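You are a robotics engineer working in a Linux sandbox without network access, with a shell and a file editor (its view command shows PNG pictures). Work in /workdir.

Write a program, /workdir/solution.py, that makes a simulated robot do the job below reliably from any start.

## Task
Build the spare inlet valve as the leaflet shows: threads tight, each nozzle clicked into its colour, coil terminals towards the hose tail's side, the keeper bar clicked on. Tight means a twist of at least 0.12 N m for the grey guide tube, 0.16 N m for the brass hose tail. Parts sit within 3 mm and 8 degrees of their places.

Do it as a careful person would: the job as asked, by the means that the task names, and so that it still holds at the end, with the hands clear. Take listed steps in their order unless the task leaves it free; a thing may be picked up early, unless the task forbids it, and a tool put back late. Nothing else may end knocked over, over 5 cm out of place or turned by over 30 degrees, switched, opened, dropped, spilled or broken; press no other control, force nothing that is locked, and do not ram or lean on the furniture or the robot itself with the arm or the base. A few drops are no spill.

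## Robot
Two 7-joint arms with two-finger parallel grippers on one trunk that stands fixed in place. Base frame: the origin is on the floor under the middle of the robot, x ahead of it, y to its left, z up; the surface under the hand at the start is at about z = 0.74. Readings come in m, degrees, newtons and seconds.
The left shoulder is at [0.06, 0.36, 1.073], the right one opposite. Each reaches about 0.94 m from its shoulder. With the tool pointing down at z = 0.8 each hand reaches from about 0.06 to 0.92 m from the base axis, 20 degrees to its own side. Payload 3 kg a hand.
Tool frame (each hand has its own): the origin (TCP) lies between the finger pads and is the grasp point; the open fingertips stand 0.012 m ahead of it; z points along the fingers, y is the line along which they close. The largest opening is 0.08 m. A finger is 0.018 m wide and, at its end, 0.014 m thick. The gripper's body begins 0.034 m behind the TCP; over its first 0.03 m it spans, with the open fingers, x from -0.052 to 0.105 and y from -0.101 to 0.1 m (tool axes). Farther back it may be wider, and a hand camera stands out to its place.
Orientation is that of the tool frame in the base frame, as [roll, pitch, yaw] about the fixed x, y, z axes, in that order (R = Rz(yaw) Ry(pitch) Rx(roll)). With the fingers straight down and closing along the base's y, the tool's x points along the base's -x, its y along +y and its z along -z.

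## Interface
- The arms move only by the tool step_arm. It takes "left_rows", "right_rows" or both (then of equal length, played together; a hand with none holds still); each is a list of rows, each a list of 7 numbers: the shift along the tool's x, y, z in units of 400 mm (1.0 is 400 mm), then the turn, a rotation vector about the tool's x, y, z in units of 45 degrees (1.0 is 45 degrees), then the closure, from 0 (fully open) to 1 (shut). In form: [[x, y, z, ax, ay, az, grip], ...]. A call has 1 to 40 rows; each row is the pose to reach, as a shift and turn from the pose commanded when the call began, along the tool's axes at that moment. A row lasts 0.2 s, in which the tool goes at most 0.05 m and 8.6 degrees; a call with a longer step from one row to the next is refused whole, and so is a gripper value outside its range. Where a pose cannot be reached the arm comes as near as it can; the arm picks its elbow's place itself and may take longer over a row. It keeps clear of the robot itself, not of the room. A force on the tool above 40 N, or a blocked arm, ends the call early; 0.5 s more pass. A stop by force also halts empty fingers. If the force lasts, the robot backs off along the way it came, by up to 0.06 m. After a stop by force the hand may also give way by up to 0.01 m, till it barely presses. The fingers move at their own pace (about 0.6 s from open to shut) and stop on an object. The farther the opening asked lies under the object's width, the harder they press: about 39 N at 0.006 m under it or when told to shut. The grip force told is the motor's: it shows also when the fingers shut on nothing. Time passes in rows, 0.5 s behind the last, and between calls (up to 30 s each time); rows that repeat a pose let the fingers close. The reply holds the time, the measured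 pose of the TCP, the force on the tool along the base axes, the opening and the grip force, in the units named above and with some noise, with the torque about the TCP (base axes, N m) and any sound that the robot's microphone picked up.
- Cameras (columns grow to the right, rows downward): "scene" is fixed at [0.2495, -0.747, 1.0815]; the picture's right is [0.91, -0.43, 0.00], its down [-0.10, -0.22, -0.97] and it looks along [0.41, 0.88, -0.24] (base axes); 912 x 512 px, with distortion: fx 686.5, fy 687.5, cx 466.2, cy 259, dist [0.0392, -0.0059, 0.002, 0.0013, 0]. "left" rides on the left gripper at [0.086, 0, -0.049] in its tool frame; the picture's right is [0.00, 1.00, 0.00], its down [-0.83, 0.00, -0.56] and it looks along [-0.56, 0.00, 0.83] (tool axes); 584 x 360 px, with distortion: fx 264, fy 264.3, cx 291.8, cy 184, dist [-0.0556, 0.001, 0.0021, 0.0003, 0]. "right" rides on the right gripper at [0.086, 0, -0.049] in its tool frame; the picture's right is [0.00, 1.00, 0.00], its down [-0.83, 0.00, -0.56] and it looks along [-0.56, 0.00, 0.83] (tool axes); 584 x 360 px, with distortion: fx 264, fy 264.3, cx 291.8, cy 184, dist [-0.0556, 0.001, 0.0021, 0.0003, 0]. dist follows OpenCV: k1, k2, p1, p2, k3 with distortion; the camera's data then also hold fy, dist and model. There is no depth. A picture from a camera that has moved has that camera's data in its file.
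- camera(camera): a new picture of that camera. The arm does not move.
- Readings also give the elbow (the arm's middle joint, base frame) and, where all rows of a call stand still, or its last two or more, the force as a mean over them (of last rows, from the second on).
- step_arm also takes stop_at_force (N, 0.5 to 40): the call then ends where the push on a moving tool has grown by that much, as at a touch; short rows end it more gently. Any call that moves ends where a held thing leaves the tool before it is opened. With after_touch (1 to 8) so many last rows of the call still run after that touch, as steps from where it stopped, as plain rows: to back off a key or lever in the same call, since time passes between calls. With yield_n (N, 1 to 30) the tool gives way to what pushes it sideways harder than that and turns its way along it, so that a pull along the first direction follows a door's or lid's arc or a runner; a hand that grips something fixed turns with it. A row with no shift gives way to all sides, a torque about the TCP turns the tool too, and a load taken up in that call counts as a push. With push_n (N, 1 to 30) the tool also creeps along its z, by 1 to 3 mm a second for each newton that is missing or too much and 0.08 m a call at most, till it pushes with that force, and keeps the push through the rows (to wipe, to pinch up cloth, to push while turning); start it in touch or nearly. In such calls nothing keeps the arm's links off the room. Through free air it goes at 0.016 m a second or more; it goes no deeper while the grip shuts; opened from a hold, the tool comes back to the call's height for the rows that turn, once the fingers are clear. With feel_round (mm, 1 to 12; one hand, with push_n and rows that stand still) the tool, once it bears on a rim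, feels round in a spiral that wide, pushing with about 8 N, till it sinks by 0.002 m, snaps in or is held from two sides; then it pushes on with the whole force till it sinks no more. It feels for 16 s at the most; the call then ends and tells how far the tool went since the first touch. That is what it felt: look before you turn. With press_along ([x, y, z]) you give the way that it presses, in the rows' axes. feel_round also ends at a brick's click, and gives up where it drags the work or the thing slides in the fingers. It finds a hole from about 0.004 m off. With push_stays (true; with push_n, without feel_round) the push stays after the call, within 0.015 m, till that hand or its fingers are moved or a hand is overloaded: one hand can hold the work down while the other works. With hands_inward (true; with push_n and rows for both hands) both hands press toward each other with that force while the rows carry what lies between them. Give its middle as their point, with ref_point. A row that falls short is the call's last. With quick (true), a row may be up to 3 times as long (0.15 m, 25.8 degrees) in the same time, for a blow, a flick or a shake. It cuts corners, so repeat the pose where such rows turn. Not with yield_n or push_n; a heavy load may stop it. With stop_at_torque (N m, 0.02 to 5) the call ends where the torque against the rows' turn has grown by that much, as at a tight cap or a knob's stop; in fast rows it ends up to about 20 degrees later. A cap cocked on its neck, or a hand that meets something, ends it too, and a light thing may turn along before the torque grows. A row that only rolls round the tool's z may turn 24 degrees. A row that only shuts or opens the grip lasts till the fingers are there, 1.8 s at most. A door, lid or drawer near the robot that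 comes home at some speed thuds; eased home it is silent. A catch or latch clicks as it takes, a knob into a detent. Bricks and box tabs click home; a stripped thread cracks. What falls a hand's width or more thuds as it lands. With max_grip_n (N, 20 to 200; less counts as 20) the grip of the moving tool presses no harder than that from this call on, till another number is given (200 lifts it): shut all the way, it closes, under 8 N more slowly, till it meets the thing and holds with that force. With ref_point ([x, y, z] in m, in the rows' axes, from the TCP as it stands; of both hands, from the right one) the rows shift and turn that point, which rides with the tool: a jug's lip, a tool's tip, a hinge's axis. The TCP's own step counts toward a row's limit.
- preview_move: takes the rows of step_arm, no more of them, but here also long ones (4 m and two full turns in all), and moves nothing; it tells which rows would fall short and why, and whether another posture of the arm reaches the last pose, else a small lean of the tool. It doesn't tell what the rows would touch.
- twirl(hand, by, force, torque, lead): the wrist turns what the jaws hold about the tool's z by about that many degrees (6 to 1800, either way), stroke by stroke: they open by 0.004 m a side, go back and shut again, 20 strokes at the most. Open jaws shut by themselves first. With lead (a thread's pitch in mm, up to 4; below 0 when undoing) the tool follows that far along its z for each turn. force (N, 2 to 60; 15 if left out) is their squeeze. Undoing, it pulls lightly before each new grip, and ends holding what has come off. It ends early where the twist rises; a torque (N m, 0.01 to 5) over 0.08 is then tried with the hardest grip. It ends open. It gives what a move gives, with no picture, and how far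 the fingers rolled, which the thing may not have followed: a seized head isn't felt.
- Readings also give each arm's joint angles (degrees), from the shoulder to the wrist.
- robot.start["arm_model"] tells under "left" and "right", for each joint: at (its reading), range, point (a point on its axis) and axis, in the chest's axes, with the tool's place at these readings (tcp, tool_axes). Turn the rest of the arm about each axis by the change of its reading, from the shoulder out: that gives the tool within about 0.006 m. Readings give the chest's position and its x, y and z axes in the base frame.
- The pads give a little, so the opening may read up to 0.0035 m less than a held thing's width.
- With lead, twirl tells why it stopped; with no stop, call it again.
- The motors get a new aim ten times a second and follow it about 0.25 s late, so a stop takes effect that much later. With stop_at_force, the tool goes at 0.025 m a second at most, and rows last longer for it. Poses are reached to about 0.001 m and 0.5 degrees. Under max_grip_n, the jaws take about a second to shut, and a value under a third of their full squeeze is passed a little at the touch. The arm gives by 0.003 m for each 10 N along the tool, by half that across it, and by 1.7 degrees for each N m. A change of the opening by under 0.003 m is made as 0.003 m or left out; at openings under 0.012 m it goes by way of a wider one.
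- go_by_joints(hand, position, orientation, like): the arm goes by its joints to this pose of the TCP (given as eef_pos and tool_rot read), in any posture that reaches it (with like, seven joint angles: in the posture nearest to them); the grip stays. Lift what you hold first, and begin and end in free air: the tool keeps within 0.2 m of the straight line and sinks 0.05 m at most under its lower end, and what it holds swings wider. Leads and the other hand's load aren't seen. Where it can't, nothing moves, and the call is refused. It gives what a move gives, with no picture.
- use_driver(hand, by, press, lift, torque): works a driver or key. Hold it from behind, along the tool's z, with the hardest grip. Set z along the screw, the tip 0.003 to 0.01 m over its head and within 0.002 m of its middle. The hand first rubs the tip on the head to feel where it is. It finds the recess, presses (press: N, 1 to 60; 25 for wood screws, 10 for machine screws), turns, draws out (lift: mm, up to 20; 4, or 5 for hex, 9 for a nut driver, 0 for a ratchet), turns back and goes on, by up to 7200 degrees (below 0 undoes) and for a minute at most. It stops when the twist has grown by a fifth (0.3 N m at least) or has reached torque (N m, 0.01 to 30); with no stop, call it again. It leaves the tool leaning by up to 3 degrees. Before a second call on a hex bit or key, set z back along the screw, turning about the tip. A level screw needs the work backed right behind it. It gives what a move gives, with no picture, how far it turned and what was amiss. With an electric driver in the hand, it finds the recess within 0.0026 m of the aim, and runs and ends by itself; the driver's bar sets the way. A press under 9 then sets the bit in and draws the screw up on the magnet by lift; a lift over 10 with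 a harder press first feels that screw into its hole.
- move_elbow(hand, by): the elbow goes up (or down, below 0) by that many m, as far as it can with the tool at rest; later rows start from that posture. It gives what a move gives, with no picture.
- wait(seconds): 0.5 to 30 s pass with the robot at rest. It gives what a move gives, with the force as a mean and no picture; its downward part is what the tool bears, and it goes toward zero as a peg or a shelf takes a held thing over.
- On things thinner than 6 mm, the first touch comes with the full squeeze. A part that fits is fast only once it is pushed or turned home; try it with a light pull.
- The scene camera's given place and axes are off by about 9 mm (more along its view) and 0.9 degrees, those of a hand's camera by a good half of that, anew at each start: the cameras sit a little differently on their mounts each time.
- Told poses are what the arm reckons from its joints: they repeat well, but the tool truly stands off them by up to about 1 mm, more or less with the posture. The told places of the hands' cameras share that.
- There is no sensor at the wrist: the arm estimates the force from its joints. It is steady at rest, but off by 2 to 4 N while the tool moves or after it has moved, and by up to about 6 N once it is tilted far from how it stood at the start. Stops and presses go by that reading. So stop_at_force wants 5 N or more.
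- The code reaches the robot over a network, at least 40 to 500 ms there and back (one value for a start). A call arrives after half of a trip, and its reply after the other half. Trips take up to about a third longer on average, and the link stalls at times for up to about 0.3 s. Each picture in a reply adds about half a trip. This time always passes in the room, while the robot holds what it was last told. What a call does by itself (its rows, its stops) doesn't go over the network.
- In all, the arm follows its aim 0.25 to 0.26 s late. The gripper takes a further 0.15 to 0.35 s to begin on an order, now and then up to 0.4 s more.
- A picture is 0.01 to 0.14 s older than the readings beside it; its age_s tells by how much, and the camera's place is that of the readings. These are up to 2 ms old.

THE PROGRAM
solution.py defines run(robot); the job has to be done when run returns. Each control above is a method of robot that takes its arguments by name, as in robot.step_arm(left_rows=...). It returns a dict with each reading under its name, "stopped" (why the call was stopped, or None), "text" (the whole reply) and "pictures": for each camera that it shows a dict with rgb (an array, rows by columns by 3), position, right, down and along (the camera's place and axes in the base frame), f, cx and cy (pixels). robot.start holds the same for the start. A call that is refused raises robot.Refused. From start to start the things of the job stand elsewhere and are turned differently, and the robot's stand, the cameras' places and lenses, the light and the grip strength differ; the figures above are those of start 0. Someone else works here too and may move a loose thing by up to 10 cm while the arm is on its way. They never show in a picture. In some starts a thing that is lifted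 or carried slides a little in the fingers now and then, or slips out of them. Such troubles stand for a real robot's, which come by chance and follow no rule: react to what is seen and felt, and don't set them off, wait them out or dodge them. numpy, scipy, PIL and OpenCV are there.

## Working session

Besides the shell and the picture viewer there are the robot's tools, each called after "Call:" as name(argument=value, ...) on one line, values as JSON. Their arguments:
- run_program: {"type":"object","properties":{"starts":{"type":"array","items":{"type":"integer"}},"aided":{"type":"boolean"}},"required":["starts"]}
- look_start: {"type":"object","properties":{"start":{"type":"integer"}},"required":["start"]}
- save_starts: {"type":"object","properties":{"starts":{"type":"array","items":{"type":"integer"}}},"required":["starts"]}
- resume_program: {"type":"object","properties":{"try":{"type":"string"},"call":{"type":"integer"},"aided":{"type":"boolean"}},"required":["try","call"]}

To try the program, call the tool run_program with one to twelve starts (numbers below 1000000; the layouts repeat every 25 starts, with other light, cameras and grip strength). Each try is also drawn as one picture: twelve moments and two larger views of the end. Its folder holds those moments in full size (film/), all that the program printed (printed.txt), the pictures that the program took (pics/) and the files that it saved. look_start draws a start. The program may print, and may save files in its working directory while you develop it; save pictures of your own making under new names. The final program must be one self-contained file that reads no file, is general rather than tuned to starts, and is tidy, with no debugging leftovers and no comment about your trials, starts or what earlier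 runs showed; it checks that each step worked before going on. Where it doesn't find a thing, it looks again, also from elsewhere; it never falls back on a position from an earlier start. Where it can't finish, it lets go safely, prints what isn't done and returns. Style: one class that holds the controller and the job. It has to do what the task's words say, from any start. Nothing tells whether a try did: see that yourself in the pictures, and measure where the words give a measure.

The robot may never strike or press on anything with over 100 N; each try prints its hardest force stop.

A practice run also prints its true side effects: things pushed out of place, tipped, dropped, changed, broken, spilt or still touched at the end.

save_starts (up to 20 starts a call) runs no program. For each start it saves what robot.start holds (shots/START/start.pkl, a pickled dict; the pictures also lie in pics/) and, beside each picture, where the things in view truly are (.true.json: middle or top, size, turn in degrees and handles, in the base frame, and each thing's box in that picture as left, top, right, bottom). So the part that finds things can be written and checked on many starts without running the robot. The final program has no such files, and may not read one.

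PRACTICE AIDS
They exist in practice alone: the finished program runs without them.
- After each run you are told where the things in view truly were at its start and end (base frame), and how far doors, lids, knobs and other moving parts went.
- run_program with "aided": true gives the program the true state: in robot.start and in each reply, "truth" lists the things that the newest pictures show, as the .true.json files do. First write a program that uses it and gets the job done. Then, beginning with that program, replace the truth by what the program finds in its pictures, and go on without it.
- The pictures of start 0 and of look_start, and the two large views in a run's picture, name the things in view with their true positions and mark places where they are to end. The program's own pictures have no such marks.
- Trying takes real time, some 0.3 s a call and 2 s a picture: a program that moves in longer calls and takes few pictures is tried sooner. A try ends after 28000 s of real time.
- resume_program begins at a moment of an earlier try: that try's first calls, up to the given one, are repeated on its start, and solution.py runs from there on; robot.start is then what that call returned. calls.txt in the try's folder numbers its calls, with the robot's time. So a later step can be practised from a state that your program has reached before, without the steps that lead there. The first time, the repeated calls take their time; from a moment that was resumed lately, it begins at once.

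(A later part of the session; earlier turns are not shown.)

```bash
cd /workdir && ls -la . dev runs | head -100
```

```text
.:
total 40
drwxr-xr-x  8 agent agent 4096 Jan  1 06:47 .
drwxr-xr-x 22 root  root  4096 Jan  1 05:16 ..
drwxr-xr-x  3 agent agent 4096 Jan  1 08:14 dev
drwxr-xr-x  2 agent agent 4096 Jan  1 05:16 pics
drwxr-xr-x 20 agent agent 4096 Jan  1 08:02 runs
drwxr-xr-x 14 agent agent 4096 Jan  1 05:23 shots
-rw-r--r--  1 agent agent  569 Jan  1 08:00 solution.py
drwxr-xr-x  3 agent agent 4096 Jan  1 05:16 start0
drwxr-xr-x  2 agent agent 4096 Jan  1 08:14 tmp

dev:
total 140
drwxr-xr-x 3 agent agent  4096 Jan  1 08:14 .
drwxr-xr-x 8 agent agent  4096 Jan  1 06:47 ..
drwxr-xr-x 2 agent agent  4096 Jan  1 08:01 __pycache__
-rw-r--r-- 1 agent agent  2841 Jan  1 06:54 ba.py
-rw-r--r-- 1 agent agent  2902 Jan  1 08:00 base.py
-rw-r--r-- 1 agent agent   293 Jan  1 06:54 cal2.pkl
-rw-r--r-- 1 agent agent   327 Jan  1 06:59 cal2b.pkl
-rw-r--r-- 1 agent agent   327 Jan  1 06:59 cal2c.pkl
-rw-r--r-- 1 agent agent 11942 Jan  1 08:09 cals.pkl
-rw-r--r-- 1 agent agent  4016 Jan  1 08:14 data.py
-rw-r--r-- 1 agent agent  1295 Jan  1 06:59 m_body.py
-rw-r--r-- 1 agent agent  1311 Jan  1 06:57 m_dots.py
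-rw-r--r-- 1 agent agent  2631 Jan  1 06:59 m_fing.py
-rw-r--r-- 1 agent agent  1925 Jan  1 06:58 m_parts.py
-rw-r--r-- 1 agent agent  2873 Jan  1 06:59 m_parts2.py
-rw-r--r-- 1 agent agent  6370 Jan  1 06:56 meas.py
-rw-r--r-- 1 agent agent 32188 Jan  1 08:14 p1.py
-rw-r--r-- 1 agent agent   683 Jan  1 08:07 t_cal.py
-rw-r--r-- 1 agent agent  2606 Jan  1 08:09 t_col.py
-rw-r--r-- 1 agent agent  1559 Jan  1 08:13 t_det.py
-rw-r--r-- 1 agent agent   555 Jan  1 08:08 t_dim.py
-rw-r--r-- 1 agent agent   862 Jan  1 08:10 t_leaf.py
-rw-r--r-- 1 agent agent   828 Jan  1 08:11 t_leaf2.py
-rw-r--r-- 1 agent agent   707 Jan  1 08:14 t_one.py
-rw-r--r-- 1 agent agent   635 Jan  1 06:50 view.py

runs:
total 80
drwxr-xr-x 20 agent agent 4096 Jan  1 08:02 .
drwxr-xr-x  8 agent agent 4096 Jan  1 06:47 ..
drwxr-xr-x  3 agent agent 4096 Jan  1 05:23 002_start1
drwxr-xr-x  4 agent agent 4096 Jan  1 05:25 003_start0
drwxr-xr-x  4 agent agent 4096 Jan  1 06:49 004_start2
drwxr-xr-x  4 agent agent 4096 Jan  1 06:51 005_start2
drwxr-xr-x  4 agent agent 4096 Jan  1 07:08 006_start2
drwxr-xr-x  4 agent agent 4096 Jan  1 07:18 007_start2
drwxr-xr-x  4 agent agent 4096 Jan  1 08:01 008_start0
drwxr-xr-x  4 agent agent 4096 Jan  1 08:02 008_start1
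drwxr-xr-x  4 agent agent 4096 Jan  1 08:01 008_start10
drwxr-xr-x  4 agent agent 4096 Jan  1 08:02 008_start11
drwxr-xr-x  4 agent agent 4096 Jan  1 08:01 008_start27
drwxr-xr-x  4 agent agent 4096 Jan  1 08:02 008_start3
drwxr-xr-x  4 agent agent 4096 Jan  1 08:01 008_start4
drwxr-xr-x  4 agent agent 4096 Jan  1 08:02 008_start5
drwxr-xr-x  4 agent agent 4096 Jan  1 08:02 008_start6
drwxr-xr-x  4 agent agent 4096 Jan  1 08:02 008_start7
drwxr-xr-x  4 agent agent 4096 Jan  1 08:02 008_start8
drwxr-xr-x  4 agent agent 4096 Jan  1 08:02 008_start9
```

```bash
cd /workdir && cat dev/p1.py
```

```text
"""Builds the spare inlet valve with two arms and their hand cameras.

Lengths are in millimetres, angles in degrees, and poses are 4 x 4 matrices in the base frame.
A part's own frame has its origin under its foot and z along its axis as it sits in the valve.
The valve's frame has its origin on the mat under the middle of the seats and x towards the inlet.
"""
import itertools
from types import SimpleNamespace as Record

import cv2
import numpy as np
from numpy.linalg import inv, norm
from scipy.optimize import least_squares
from scipy.spatial.transform import Rotation

DBG=0
X, Y, Z = np.eye(3)
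SIDE = {"left": 1, "right": -1}
OTHER = {"left": "right", "right": "left"}


# ---------------------------------------------------------------- poses

def shift(x=0.0, y=0.0, z=0.0):
    pose = np.eye(4)
    pose[:3, 3] = x, y, z
    return pose


def turn(axis, degrees=1.0):
    pose = np.eye(4)
    pose[:3, :3] = cv2.Rodrigues(np.radians(degrees) * np.asarray(axis, float))[0]
    return pose


def carry(pose, points):
    return np.asarray(points) @ pose[:3, :3].T + pose[:3, 3]


def nudged(pose, step):
    """The pose after a shift (step[:3]) and a turn about its origin (step[3:]), in outer axes."""
    result = turn(step[3:]) @ pose
    result[:3, 3] = pose[:3, 3] + step[:3]
    return result


def offset(start, end):
    """The step that nudges start to end."""
    spin = Rotation.from_matrix(end[:3, :3] @ start[:3, :3].T).as_rotvec(degrees=True)
    return np.r_[end[:3, 3] - start[:3, 3], spin]


def bearing(vector):
    return np.degrees(np.arctan2(vector[1], vector[0]))


def angle(a, b):
    return np.degrees(np.arctan2(norm(np.cross(a, b)), np.dot(a, b)))


def wrapped(degrees):
    return (degrees + 180) % 360 - 180


DOWN = turn(Y, 180)


# ---------------------------------------------------------------- shapes

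RED, BRICK, ORANGE, YELLOW, GREEN, BLUE, GREY, STEEL, PALE, MAT, DARK = (1 << bit for bit in range(11))
RING = np.array([[np.cos(a), np.sin(a), 0] for a in np.linspace(0, 2 * np.pi, 24, endpoint=False)])


def block(xs, ys, zs, colour=0):
    low, high = np.sort([xs, ys, zs]).T.astype(float)
    corners = np.array(list(itertools.product(xs, ys, zs)), float)
    return Record(low=low, high=high, radius=0, corners=corners, colour=colour)


def cylinder(radius, zs, colour=0, at=(0, 0), bore=0, floor=-np.inf):
    solid = block((at[0] - radius, at[0] + radius), (at[1] - radius, at[1] + radius), zs, colour)
    solid.radius, solid.at, solid.bore, solid.floor = radius, np.array(at, float), bore, floor
    solid.corners = np.vstack([radius * RING + [*at, z] for z in zs])
    return solid


ROW = (78, 26, -26, -78)
PORT_X, INLET_X = -40, 52
BODY = [block((-15.6, 15.6), (-92.3, 92.3), (0.8, 21.2)),
        cylinder(14.5, (0, 20.7), at=(INLET_X, 0)),
        cylinder(12.9, (20.7, 35.1), at=(INLET_X, 0), bore=10.1, floor=21.6)] + [
    solid for y in ROW for solid in (
        cylinder(13.8, (22.5, 35.2), at=(0, y), bore=10.4, floor=27.8),
        cylinder(2.8, (27.8, 27.9), at=(0, y)),
        cylinder(7.6, (0, 12.5), at=(PORT_X, y)),
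        cylinder(8.7, (12.5, 22.2), at=(PORT_X, y)),
        cylinder(6.3, (22.2, 34), at=(PORT_X, y), bore=4.3, floor=22))]
BOARD = block((-164, 102), (-307, 307), (-11, 0))
MAT_MIDDLE, MAT_HALF = np.array([-30, 0]), np.array([131, 306.3])
FIXTURES = ([block((-28, 28), (side * 88, side * 110), (0, 12)) for side in (1, -1)]
            + [block((-135, -95), (side * 48, side * 56), (0, 8)) for side in (1, -1)]
            + [block((-135, 40), (-277, -253), (0, 15))])


def skin_of(shape, pitch=4):
    """Points spread over a shape's surface."""
    points = []
    for solid in shape:
        xs, ys, zs = (np.linspace(low, high, int((high - low) / pitch) + 2)
                      for low, high in zip(solid.low, solid.high))
        if solid.radius:
            points += [radius * RING[::1 + (radius < 9)] + [*solid.at, z] for z in zs
                       for radius in (np.arange(solid.radius, 0, -6) if z in zs[[0, -1]] else [solid.radius])]
        else:
            grid = np.array(list(itertools.product(xs, ys, zs)))
            points.append(grid[((grid == solid.low) | (grid == solid.high)).any(1)])
    return np.vstack(points)


def kind_of(name, colour, middle, shape, **more):
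    """A kind of part: the colour to seek it by and the height of that colour's middle on its axis."""
    skin = skin_of(shape)
    return Record(name=name, colour=colour, middle=middle, shape=shape, skin=skin,
                  size=norm(skin - middle * Z, axis=1).max(), **more)


STRAINER = kind_of("strainer", ORANGE, 13, [
    cylinder(9.8, (0, 8.5)), cylinder(9.8, (8.5, 12), ORANGE), cylinder(4, (12, 28), ORANGE)])
TAIL = kind_of("hose tail", YELLOW, 13, [
    cylinder(16.5, (0, 16), YELLOW), cylinder(7.6, (16, 40), YELLOW, bore=5.4)])
PLUNGER = kind_of("plunger", BRICK, 2, [cylinder(9.8, (0, 4.5), BRICK), cylinder(4, (4.5, 27), STEEL)])
TUBE = kind_of("guide tube", GREY, 15, [cylinder(17.4, (0, 15), GREY), cylinder(6, (15, 56), GREY)])
NOZZLES = [kind_of(name + " nozzle", colour, 12, [cylinder(3.6, (0, 8.5), colour), cylinder(7, (8.5, 19.5), colour)])
           for name, colour in (("red", RED), ("yellow", YELLOW), ("green", GREEN), ("blue", BLUE))]
COIL = kind_of("coil", BLUE, 14.5, [
    cylinder(16.4, (0, 29), BLUE, bore=6.8), block((14, 21.8), (-8.7, 8.7), (7.5, 20.5), BLUE),
    block((21.8, 30), (4.3, 5.5), (11, 17), YELLOW), block((21.8, 30), (-5.5, -4.3), (11, 17), YELLOW),
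    block((-11.8, -11.7), (-11.5, 11.5), (7.6, 19.8), PALE)])
BAR = kind_of("keeper bar", GREY, 4, [block((-11, 11), (-92, 92), (0, 8.5), GREY)] + [
    cylinder(7.4, (8.5, 8.6), GREY, at=(0, y)) for y in ROW])
KINDS = [BAR, COIL, TUBE, TAIL, STRAINER, PLUNGER, *NOZZLES]


def pads(opening):
    return [block((-9, 9), (side * opening / 2, side * (opening / 2 + 9)), (-5, 9.4)) for side in (1, -1)]


def fingers(opening):
    return [block((-10, 10), (side * opening / 2, side * (opening / 2 + thick)), zs)
            for side in (1, -1) for thick, zs in ((14, (-2, 12)), (19, (-14, -2)), (27, (-40, -14)))]


def outline(shape, eye):
    """Points on the edges of a shape as seen from the eye, and the way each edge runs there."""
    points, ways = [], []
    for solid in shape:
        size = solid.high - solid.low
        if solid.radius:
            rims = [(solid.radius, solid.low[2]), (solid.radius, solid.high[2])]
            if solid.bore:
                rims.append((solid.bore, solid.high[2]))
                if solid.floor < solid.low[2]:
                    rims.append((solid.bore, solid.low[2]))
            for radius, z in rims:
                points.append(radius * RING + [*solid.at, z])
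                ways.append(np.cross(Z, RING))
            towards = eye[:2] - solid.at
            spread = np.degrees(np.arccos(min(solid.radius / norm(towards), 1)))
            lines = [(turn(Z, bearing(towards) + side * spread)[:3, 0] * solid.radius
                      + [*solid.at, solid.low[2]], 2) for side in (1, -1)]
        else:
            lines = [(corner, k) for corner in solid.corners for k in range(3) if corner[k] == solid.low[k]]
        for start, k in lines:
            count = int(np.clip(size[k] / 2, 0, 16))
            way = np.eye(3)[k]
            points.append(start + np.outer((np.arange(count) + 1) / (count + 1), way * size[k]))
            ways.append(np.tile(way, (count, 1)))
    return np.vstack(points), np.vstack(ways)


def screened(shape, eye, points, slack=0.15):
    """Which of the points the shape hides from the eye."""
    sight = points - eye + 1e-9

    def between(k, low, high):
        a, b = (low - eye[k]) / sight[:, k], (high - eye[k]) / sight[:, k]
        return np.minimum(a, b), np.maximum(a, b)

    def within(radius, at):
        start = eye[:2] - at
        a, b = (sight[:, :2] ** 2).sum(1), sight[:, :2] @ start
        root = np.sqrt(np.maximum(b * b - a * (start @ start - radius ** 2), 0))
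        return (-b - root) / a, (-b + root) / a

    def common(*spans):
        return np.max([span[0] for span in spans], 0), np.min([span[1] for span in spans], 0)

    hidden = np.zeros(len(points), bool)
    for solid in shape:
        if solid.radius:
            spans = [within(solid.radius - slack, solid.at), between(2, solid.low[2], solid.high[2] - slack)]
        else:
            spans = [between(k, solid.low[k] + slack, solid.high[k] - slack) for k in range(3)]
        enter, leave = np.clip(common(*spans), 0, 1)
        hit = leave > enter + 1e-5
        if solid.radius and solid.bore:
            hollow = common(within(solid.bore + slack, solid.at),
                            between(2, solid.floor - slack, solid.high[2] + 1))
            hit &= (hollow[0] > enter) | (hollow[1] < leave)
        hidden |= hit
    return hidden


# ---------------------------------------------------------------- pictures

def camera_pose(picture):
    pose = shift(*1000 * np.asarray(picture["position"]))
    axes = np.transpose([picture["right"], picture["down"], picture["along"]])
    pose[:3, :3] = Rotation.from_matrix(axes).as_matrix()
    return pose


def straightened(picture):
    """The picture without its distortion, and its camera matrix."""
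    lens = np.array([[picture["f"], 0, picture["cx"]], [0, picture["fy"], picture["cy"]], [0, 0, 1]])
    maps = cv2.initUndistortRectifyMap(lens, np.asarray(picture["dist"]), None, lens,
                                       picture["rgb"].shape[1::-1], cv2.CV_32FC1)
    rgb = np.asarray(picture["rgb"], np.float32)
    return cv2.remap(rgb, *maps, cv2.INTER_CUBIC, borderMode=cv2.BORDER_REPLICATE), lens


def table_colour(rgb):
    pixels = rgb[:250].reshape(-1, 3)
    low, high = np.percentile(pixels.sum(1), (85, 98))
    return pixels[(pixels.sum(1) >= low) & (pixels.sum(1) <= high)].mean(0)


def colour_bits(rgb, white):
    """For each pixel, one bit for every colour that it may have."""
    smooth = np.maximum(cv2.GaussianBlur(rgb, (0, 0), 0.7) / np.float32(white), 0)
    red, green, blue = np.log(smooth + 0.04).transpose(2, 0, 1)
    warm, cool, light = red - green, blue - green, smooth.max(2)
    hue, depth = np.degrees(np.arctan2(cool, warm)), np.hypot(warm, cool)
    tint = light - smooth.min(2)
    inner = (tint > 0.36 * cv2.dilate(tint, np.ones((5, 5)))) | (depth > 0.6)
    tests = {colour: inner & (hue > low) & (hue < high) & (depth > least) for colour, low, high, least in (
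        (RED, -8, 20, 0.2), (BRICK, -30, -3, 0.16), (ORANGE, -68, -26, 0.42),
        (YELLOW, -105, -64, 0.2), (GREEN, -160, -120, 0.22), (BLUE, 92, 145, 0.2))}
    near_blue = cv2.dilate(np.uint8(tests[BLUE] & (depth > 0.3)), np.ones((5, 5))) > 0
    tests[RED] |= tests[BRICK] & (cv2.dilate(np.uint8(tests[RED] & (depth > 0.7)), np.ones((7, 7))) > 0)
    tests[GREY] = (cool > np.where(light < 0.2, -0.04, 0.042)) & (warm > -0.11) & (depth < 0.22) & ~near_blue
    tests[STEEL] = (abs(cool) < 0.08) & (abs(warm) < 0.09) & (light < 0.55)
    tests[PALE] = (depth < 0.14) & (warm > -0.1) & (light > 0.3)
    tests[MAT] = (warm < -0.11) & (warm > -0.45) & (cool < 0.06) & (cool > -0.25) & (light < 0.6)
    tests[DARK] = smooth[..., 0] < 0.5 * cv2.dilate(smooth[..., 0], np.ones((31, 31)))
    return sum(test * np.uint16(colour) for colour, test in tests.items())


def eye_of(view):
    return view.tool @ view.mount


def projection(view):
    return view.lens @ inv(eye_of(view))[:3]


def project(view, points):
    matrix = projection(view)
    image = np.asarray(points) @ matrix[:, :3].T + matrix[:, 3]
    return image[..., :2] / np.maximum(image[..., 2:], 5)


def on_plane(view, pixels, height):
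    """Where the sight lines through the pixels meet a level plane."""
    eye = eye_of(view)
    sight = np.c_[pixels, np.ones(len(pixels))] @ (eye[:3, :3] @ inv(view.lens)).T
    return eye[:3, 3] + sight * (height - eye[2, 3]) / np.minimum(sight[:, 2:], -0.05)


def paint(canvas, view, shape, pose, value, grow=0):
    for solid in shape:
        hull = cv2.convexHull(np.int32(np.round(project(view, carry(pose, solid.corners)))))
        cv2.fillConvexPoly(canvas, hull, value)
        if grow:
            cv2.polylines(canvas, [hull], True, value, 2 * grow)


def open_pixels(view, things=(), grow=2):
    """The pixels that show neither the fingers nor any of the things."""
    clear = np.ones(view.rgb.shape[:2], np.uint8)
    for shape, pose in [(fingers(view.opening), view.tool), *things]:
        paint(clear, view, shape, pose, 0, grow)
    return clear


def edge_offsets(view, pixels, normals, reach):
    """How far along each normal the nearest clear edge lies, and how clear it is."""
    steps = np.arange(-reach - 1, reach + 1.01, 0.25)
    profile = 0
    for aside in (-0.7, 0, 0.7):
        spots = (pixels + aside * normals[:, ::-1] * [1, -1])[:, None] + steps[:, None] * normals[:, None]
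        profile = profile + cv2.remap(view.smooth, np.float32(spots), None, cv2.INTER_CUBIC) / 3
    slope, steps = norm(profile[:, 4:] - profile[:, :-4], axis=2), steps[3:-3]
    before, here, after = slope[:, :-2], slope[:, 1:-1], slope[:, 2:]
    merit = ((here >= before) & (here > after)) * here * np.exp(-0.8 * (steps / reach) ** 2)
    best = np.arange(len(pixels)), merit.argmax(1)
    bend = np.minimum(before[best] - 2 * here[best] + after[best], -1e-6)
    found = steps[best[1]] + np.clip(0.125 * (before[best] - after[best]) / bend, -0.25, 0.25)
    return found, (merit[best] > 0) * np.clip((here[best] - 3) / 10, 0, 1)


def edge_terms(view, shape, pose, screens, reach):
    """A shape's visible edge points, with the pull that the picture has on each.

    Returns the points, the pixels that each moves per millimetre, its offset and its weight.
    """
    eye = eye_of(view)
    points, ways = outline(shape, carry(inv(pose), eye[:3, 3]))
    points, ways = carry(pose, points), ways @ pose[:3, :3].T
    pixels = project(view, points)
    keep = ((pixels > 6) & (pixels < np.subtract(view.rgb.shape[1::-1], 7))).all(1)
    for screen, at in [(shape, pose), *screens]:
        keep[keep] = ~screened(screen, carry(inv(at), eye[:3, 3]), carry(inv(at), points[keep]))
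    points, ways, pixels = points[keep], ways[keep], pixels[keep]
    if not len(points):
        return points, points, np.zeros(0), np.zeros(0)
    normals = (project(view, points + 0.1 * ways) - pixels)[:, ::-1] * [1, -1]
    normals /= norm(normals, axis=1, keepdims=True) + 1e-12
    pulls = np.transpose([((project(view, points + 0.01 * axis) - pixels) * normals).sum(1) * 100
                          for axis in np.eye(3)])
    offsets, weights = edge_offsets(view, pixels, normals, reach)
    return points, pulls, offsets, weights / (1 + (offsets / (0.3 * reach)) ** 2)


def levers(points, pulls, origin):
    """Pixels per step of nudged() for points that turn about the origin."""
    return np.c_[pulls, np.radians(np.cross(points - origin, pulls))]


def rough_board(views, height):
    """The valve's frame from the smallest rectangle round the mat."""
< truncated lines 342-385 >
...in in zip(views, borders, grains)]
        return np.concatenate(misses + [values[:6] / [10, 10, 10, 1, 1, 1]])

    values = np.zeros(10)
    for scale in (8, 2, 0.7):
        values = least_squares(misfit, values, loss="cauchy", f_scale=scale).x
    if DBG: print(values[9])
    return placed(values)


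def calibrate_on_body(views, body, reaches=(6, 5, 4, 3, 3, 2, 2, 2, 1.5, 1.5, 1.5)):
    """Refines one camera's mount and the body's pose on the edges of the body and the finger pads."""
    mount = views[0].mount
    damping = np.diag([0.5] * 3 + [5] * 3 + [0.5] * 3 + [1e9, 1e9, 5])
    for reach in reaches:
        slopes, offsets, weights = [], [], []
        for view in views:
            jaws = [(fingers(view.opening), view.tool)]
            for shape, pose, screens in ((BODY, body, jaws), (pads(view.opening), view.tool, [])):
                points, pulls, found, trust = edge_terms(view, shape, pose, screens, reach)
                own = -levers(carry(inv(view.tool), points), pulls @ view.tool[:3, :3], mount[:3, 3])
                slopes.append(np.c_[own, levers(points, pulls, body[:3, 3]) * (shape is BODY)])
                offsets.append(found)
                weights.append(trust * (1 if shape is BODY else 0.3))
        slopes, offsets, weights = np.vstack(slopes), np.concatenate(offsets), np.concatenate(weights)
        step = np.linalg.solve(slopes.T @ (slopes * weights[:, None]) + damping, slopes.T @ (weights * offsets))
        mount[:] = nudged(mount, step[:6])
        body = nudged(body, step[6:])
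    return body, weights.mean()


def refine(shape, guess, sights, doubt, reaches=(2.5, 2, 1.5, 1.5, 1.5)):
    """Fits a pose to the edges in some (view, screens) pairs, within a doubt about the guess.

    Returns the pose and how well the edges bear it out, from 0 to 1.
    """
    pose, stiffness = guess, 1 / np.square(doubt)
    for reach in reaches:
        points, pulls, offsets, weights = map(np.concatenate, zip(*[
            edge_terms(view, shape, pose, screens, reach) for view, screens in sights]))
        if len(points) < 12:
            return pose, 0.0
        slopes = levers(points, pulls, pose[:3, 3])
        step = np.linalg.solve(slopes.T @ (slopes * weights[:, None]) + np.diag(stiffness),
                               slopes.T @ (weights * offsets) - stiffness * offset(guess, pose))
        pose = nudged(pose, step)
    return pose, weights.mean()


def cover(kind, poses, windows, cell, moves=np.zeros((1, 3))):
    """How well a shape covers its colours in some (view, clear pixels) pairs.

    Returns the right less the wrong area for each pose and each move of it, and the whole area for each pose.
    """
    shape, poses = [solid for solid in kind.shape if solid.colour], np.asarray(poses)
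    turns, places = poses[:, :3, :3].transpose(0, 2, 1), poses[:, None, :3, 3]
    middles = np.array([(solid.low + solid.high) / 2 for solid in shape]) @ turns + places
    middle = middles.mean((0, 1))
    colours = np.array(list({solid.colour for solid in shape}), np.uint16)
    weights = np.where(colours == kind.colour, 1, 0.6)
    scores, areas = np.zeros((len(poses), len(moves))), np.zeros((len(poses), 2))
    for view, clear in windows:
        eye = eye_of(view)
        zoom = max((middle - eye[:3, 3]) @ eye[:3, 2], 30) / view.lens[0, 0] / cell
        outlines = [zoom * project(view, solid.corners @ turns + places) for solid in shape]
        every = np.concatenate(outlines, 1).reshape(-1, 2)
        low = every.min(0)
        size = np.minimum(np.ptp(every, axis=0), 250).astype(int) + 2
        slides = zoom * (project(view, middle + moves) - project(view, middle))
        rim = int(min(abs(slides).max(), 100)) + 1
        crop = np.c_[np.eye(2) * zoom, rim - low], tuple(size + 2 * rim)
        bits, seen = (cv2.warpAffine(layer, *crop, flags=cv2.INTER_NEAREST) for layer in (view.bits, clear))
        gains = np.float32(np.where(bits[..., None] & colours, weights, -0.6 * weights) * seen[..., None])
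        for n, order in enumerate(np.argsort(-norm(middles - eye[:3, 3], axis=2))):
            canvas = np.zeros(size[::-1], np.uint16)
            for k in order:
                hull = cv2.convexHull(np.int32(8 * (outlines[k][n] - low)))
                cv2.fillConvexPoly(canvas, hull, shape[k].colour, cv2.LINE_8, 3)
            matches = cv2.matchTemplate(gains, np.float32(canvas[..., None] == colours), cv2.TM_CCORR)
            scores[n] += cv2.remap(matches, np.float32(slides + rim)[None], None, cv2.INTER_LINEAR)[0]
            main = (canvas == kind.colour) & (seen[rim:-rim, rim:-rim] > 0)
            areas[n] += np.count_nonzero(bits[rim:-rim, rim:-rim][main] & kind.colour), main.sum()
    return scores * cell ** 2, areas[:, 0] / np.maximum(areas[:, 1], 60 / cell ** 2)


def share_covered(kind, pose, windows):
    """The area by which the pictures bear a part's colours out, and which share of the part that is."""
    scores, shares = cover(kind, [pose], windows, kind.size / 60)
    return scores[0, 0], shares[0]


def attitudes(kind):
    """The ways in which a part may stand, lean or lie."""
    if kind is BAR:
        return [turn(Z, yaw) for yaw in range(-90, 90, 6)]
    tilts, spins = ((0, 25, 90), range(0, 360, 45)) if kind is COIL else ((0, 25, 75, 90, 105, 120, 180), [0])
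    return [turn(Z, yaw) @ turn(Y, tilt) @ turn(Z, spin) for tilt in tilts
            for yaw in (range(0, 360, 30 if kind is not COIL else 45) if tilt % 180 else [0]) for spin in spins]


def footing(kind, pose, board):
    """From 1 for a part that rests on the ground to 0 for one far above or below it."""
    points = carry(pose, kind.skin)
    gap = (points[:, 2] - ground_at(board, points)).min()
    return 0.8 + 0.2 / (1 + (gap / 3) ** 2) if gap > 0 else 1 / (1 + (gap / 8) ** 2)


def search_pose(kind, spot, windows, board):
    """The few poses near a spot in which a part's shape best covers its colours in the pictures."""
    down = shift(z=-kind.middle)

    def best_of(poses, cells, reach, count):
        cell = kind.size / cells
        steps = np.linspace(-reach, reach, 2 * min(int(reach / cell), 12) + 1)
        moves = np.array(list(itertools.product(steps, steps, steps[abs(steps) < 14])))
        scores = cover(kind, np.array(poses) @ down, windows, cell, moves)[0]
        poses = [shift(*moves[row.argmax()]) @ pose for pose, row in zip(poses, scores)]
        merits = [row.max() * footing(kind, pose @ down, board) for pose, row in zip(poses, scores)]
        return [poses[k] for k in np.argsort(merits)[::-1][:count]]

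    found = []
    for pose in best_of([shift(*spot) @ attitude for attitude in attitudes(kind)], 18,
                        kind.size * (1 if kind is BAR else 0.5), 3):
        for degrees, cells in ((14, 24), (7, 32)):
            axes = [Z / 3] if kind is BAR else pose[:3, :3].T[:2 + (kind is COIL)]
            tips = itertools.product((0, -degrees, degrees), repeat=len(axes))
            pose, = best_of([nudged(pose, np.r_[0, 0, 0, np.dot(tip, axes)]) for tip in tips],
                            cells, kind.size * degrees / 70, 1)
        found.append(pose @ down)
    return found


def colour_cloud(windows, board, colours, low, high, pitch=2):
    """Per colour, the cells over the table that most pictures agree on, as an array of levels, y and x."""
    levels = np.array([-5, 2, 8, 15, 25])
    size = np.ceil((high - low) / pitch).astype(int)
    seen, found = np.zeros((len(levels), *size[::-1]), np.uint8), {}
    for colour in colours:
        found[colour] = seen.copy()
    for view, clear in windows:
        marked = (view.bits | np.uint16(0x8000)) * clear
        for k, level in enumerate(levels):
            grid = np.array([[pitch, 0, low[0]], [0, pitch, low[1]], [0, 0, level], [0, 0, 1]])
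            matrix = projection(view) @ board @ grid
            layer = cv2.warpPerspective(marked, matrix, tuple(size), flags=cv2.WARP_INVERSE_MAP)
            depth = matrix[2, 0] * np.arange(size[0]) + matrix[2, 1] * np.arange(size[1])[:, None] + matrix[2, 2]
            layer[(depth < 0) | (depth > 430)] = 0
            seen[k] += layer > 0
            for colour in colours:
                found[colour][k] += layer & colour > 0
    return {colour: (count >= 2) & (count >= 0.66 * seen) for colour, count in found.items()}, levels


def ground_at(board, points):
    """The height of the mat or the table under each point."""
    spots = carry(inv(board), points)[..., :2]
    on_board = ((spots >= BOARD.low[:2]) & (spots <= BOARD.high[:2])).all(-1)
    return board[2, 3] + np.where(on_board, 0, BOARD.low[2])


def middle_of(kind, pose):
    return carry(pose, kind.middle * Z)


def tilt_of(pose):
    return angle(pose[:3, 2], Z)


def best_views(views, point, things, count):
    """The nearest views that have the point in plain sight, each with its clear pixels."""
    chosen = []
    for view in sorted(views, key=lambda view: norm(eye_of(view)[:3, 3] - point)):
        column, row = np.int32(project(view, point))
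        if 8 < column < view.rgb.shape[1] - 8 and 8 < row < view.rgb.shape[0] - 8 and len(chosen) < count:
            clear = open_pixels(view, things, grow=1)
            if clear[row - 6:row + 7, column - 6:column + 7].mean() > 0.5:
                chosen.append((view, clear))
    return chosen


def settle(kind, pose, windows, things, board):
    """Fits a rough pose to the edges, and stands it on the ground if it is nearly upright."""
    sights = [(view, [(fingers(view.opening), view.tool), *things]) for view, _ in windows]
    pose, support = refine(kind.shape, pose, sights, [2, 2, 2, 8, 8, 8])
    if kind is COIL and tilt_of(pose) > 120:
        pose = pose @ COIL_OVER
    if tilt_of(pose) < (14 if kind is PLUNGER else 8):
        middle = middle_of(kind, pose)
        height = ground_at(board, pose[:3, 3]) if kind is not BAR else pose[2, 3]
        height = min((height, board[2, 3]), key=lambda level: abs(level - pose[2, 3]))
        if abs(height - pose[2, 3]) < 3:
            pose = shift(*middle[:2], height) @ turn(Z, bearing(pose[:3, 0]))
            pose, support = refine(kind.shape, pose, sights, [2, 2, 0.4, 1e-3, 1e-3, 8])
    return pose, support


def identify(kinds, spot, views, things, board):
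    """The part that best explains the pictures of a spot, or None."""
    windows = best_views(views, spot, things, 4)
    best = None
    for kind in kinds if len(windows) > 1 else []:
        rough = search_pose(kind, spot, windows, board)
        if kind is PLUNGER:
            rough.append(rough[0] @ shift(z=kind.shape[0].high[2]) @ turn(X, 180))
        for pose in rough:
            if share_covered(kind, pose, windows)[1] > 0.45:
                pose, support = settle(kind, pose, windows, things, board)
                area, share = share_covered(kind, pose, windows)
                merit = area * (0.2 + support) * footing(kind, pose, board)
                if DBG>1: print('    ',kind.name,round(area),round(share,2),round(support,2),round(footing(kind,pose,board),2),round(tilt_of(pose)),round(bearing(pose[:,2])))
                if share > 0.6 and support > 0.2 and (best is None or merit > best.merit):
                    best = Record(kind=kind, pose=pose, merit=merit, share=share, support=support)
    return best


def find_parts(views, things, board, kinds, around=None):
    """The parts of these kinds on the table, or within 140 mm of a point, other than the known things."""
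    low, high = np.array([-230.0, -460]), np.array([300.0, 460])
    if around is not None:
        middle = carry(inv(board), around)[:2]
        low, high = np.maximum(low, middle - 140), np.minimum(high, middle + 140)
    things, parts = list(things), []
    colours = list(dict.fromkeys(kind.colour for kind in kinds))
    clouds, levels = colour_cloud([(view, open_pixels(view, things)) for view in views], board, colours, low, high)
    for colour in colours:
        cloud = np.float32(clouds[colour])
        cells = carry(board, np.stack(np.meshgrid(levels, *[low[k] + 2 * np.arange(cloud.shape[2 - k]) for k in (1, 0)],
                                                  indexing="ij")[::-1], -1))
        for _ in range(12):
            mass = cv2.GaussianBlur(cloud.sum(0), (0, 0), 3)
            peak = np.unravel_index(mass.argmax(), mass.shape)
            if mass[peak] < 0.12:
                break
            near = norm(cells[..., :2] - cells[0][peak][:2], axis=-1) < 14
            spot = np.average(cells[near], 0, cloud[near])
            part = identify([kind for kind in kinds if kind.colour == colour], spot, views, things, board)
            if DBG: print(colour, mass[peak].round(2), spot.round(), part and (part.kind.name, "%.2f %.2f"%(part.share,part.support)))
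            cloud[near] = 0
            if part:
                parts.append(part)
                things.append((part.kind.shape, part.pose))
                full = cloud > 0
                cloud[full] = distance(part.kind.shape, carry(inv(part.pose), cells[full])) > 7
    return parts


def distance(shape, points):
    """How far each point lies outside a shape."""
    gaps = []
    for solid in shape:
        beyond = np.maximum(solid.low - points, points - solid.high)
        if solid.radius:
            beyond = np.stack([norm(points[..., :2] - solid.at, axis=-1) - solid.radius, beyond[..., 2]], -1)
        gaps.append(norm(np.maximum(beyond, 0), axis=-1) + np.minimum(beyond.max(-1), 0))
    return np.min(gaps, 0)


COIL_OVER = shift(z=29) @ turn(X, 180)
LEAFLET = [block((0, 6), (-216, 216), (0, 310))]
LEAFLET_LEAN = 30
LEAFLET_DARK = [(-54, 41), (-72, 41), (-102, 41), (-132, 41), (-152, 41), (-102, 71),
                (141, 76), (128, 79), (116, 66), (102, 72), (90, 58), (76, 65), (63, 50)]
LEAFLET_LIGHT = [(-35, 41), (-172, 41), (-70, 64), (-135, 64), (-72, 20), (-102, 20), (-132, 20),
                 (166, 72), (38, 52), (70, 80), (130, 22), (105, 88), (20, 40)]


def find_leaflet(views, board):
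    """The leaflet's pose behind the mat, from the two dark drawings along its foot, or None."""
    marks = np.array([(0, y, z) for y, z in LEAFLET_DARK + LEAFLET_LIGHT])
    wanted = np.float32([1] * len(LEAFLET_DARK) + [-1] * len(LEAFLET_LIGHT))
    feet = np.array([(x, y, BOARD.low[2]) for x in range(120, 250, 4) for y in range(-180, 180, 5)])
    darkness = [cv2.GaussianBlur(np.float32(view.bits & DARK > 0), (0, 0), 2) * open_pixels(view) for view in views]
    best, found = 6, None
    for yaw in range(-18, 19, 2):
        attitude = turn(Z, yaw) @ turn(Y, LEAFLET_LEAN)
        points = carry(board, feet[:, None] + carry(attitude, marks))
        scores = sum(cv2.remap(dark, np.float32(project(view, points)), None, cv2.INTER_NEAREST) @ wanted
                     for view, dark in zip(views, darkness))
        if scores.max() > best:
            best, found = scores.max(), board @ shift(*feet[scores.argmax()]) @ attitude
    if DBG: print('leaflet', best)
    return found
```

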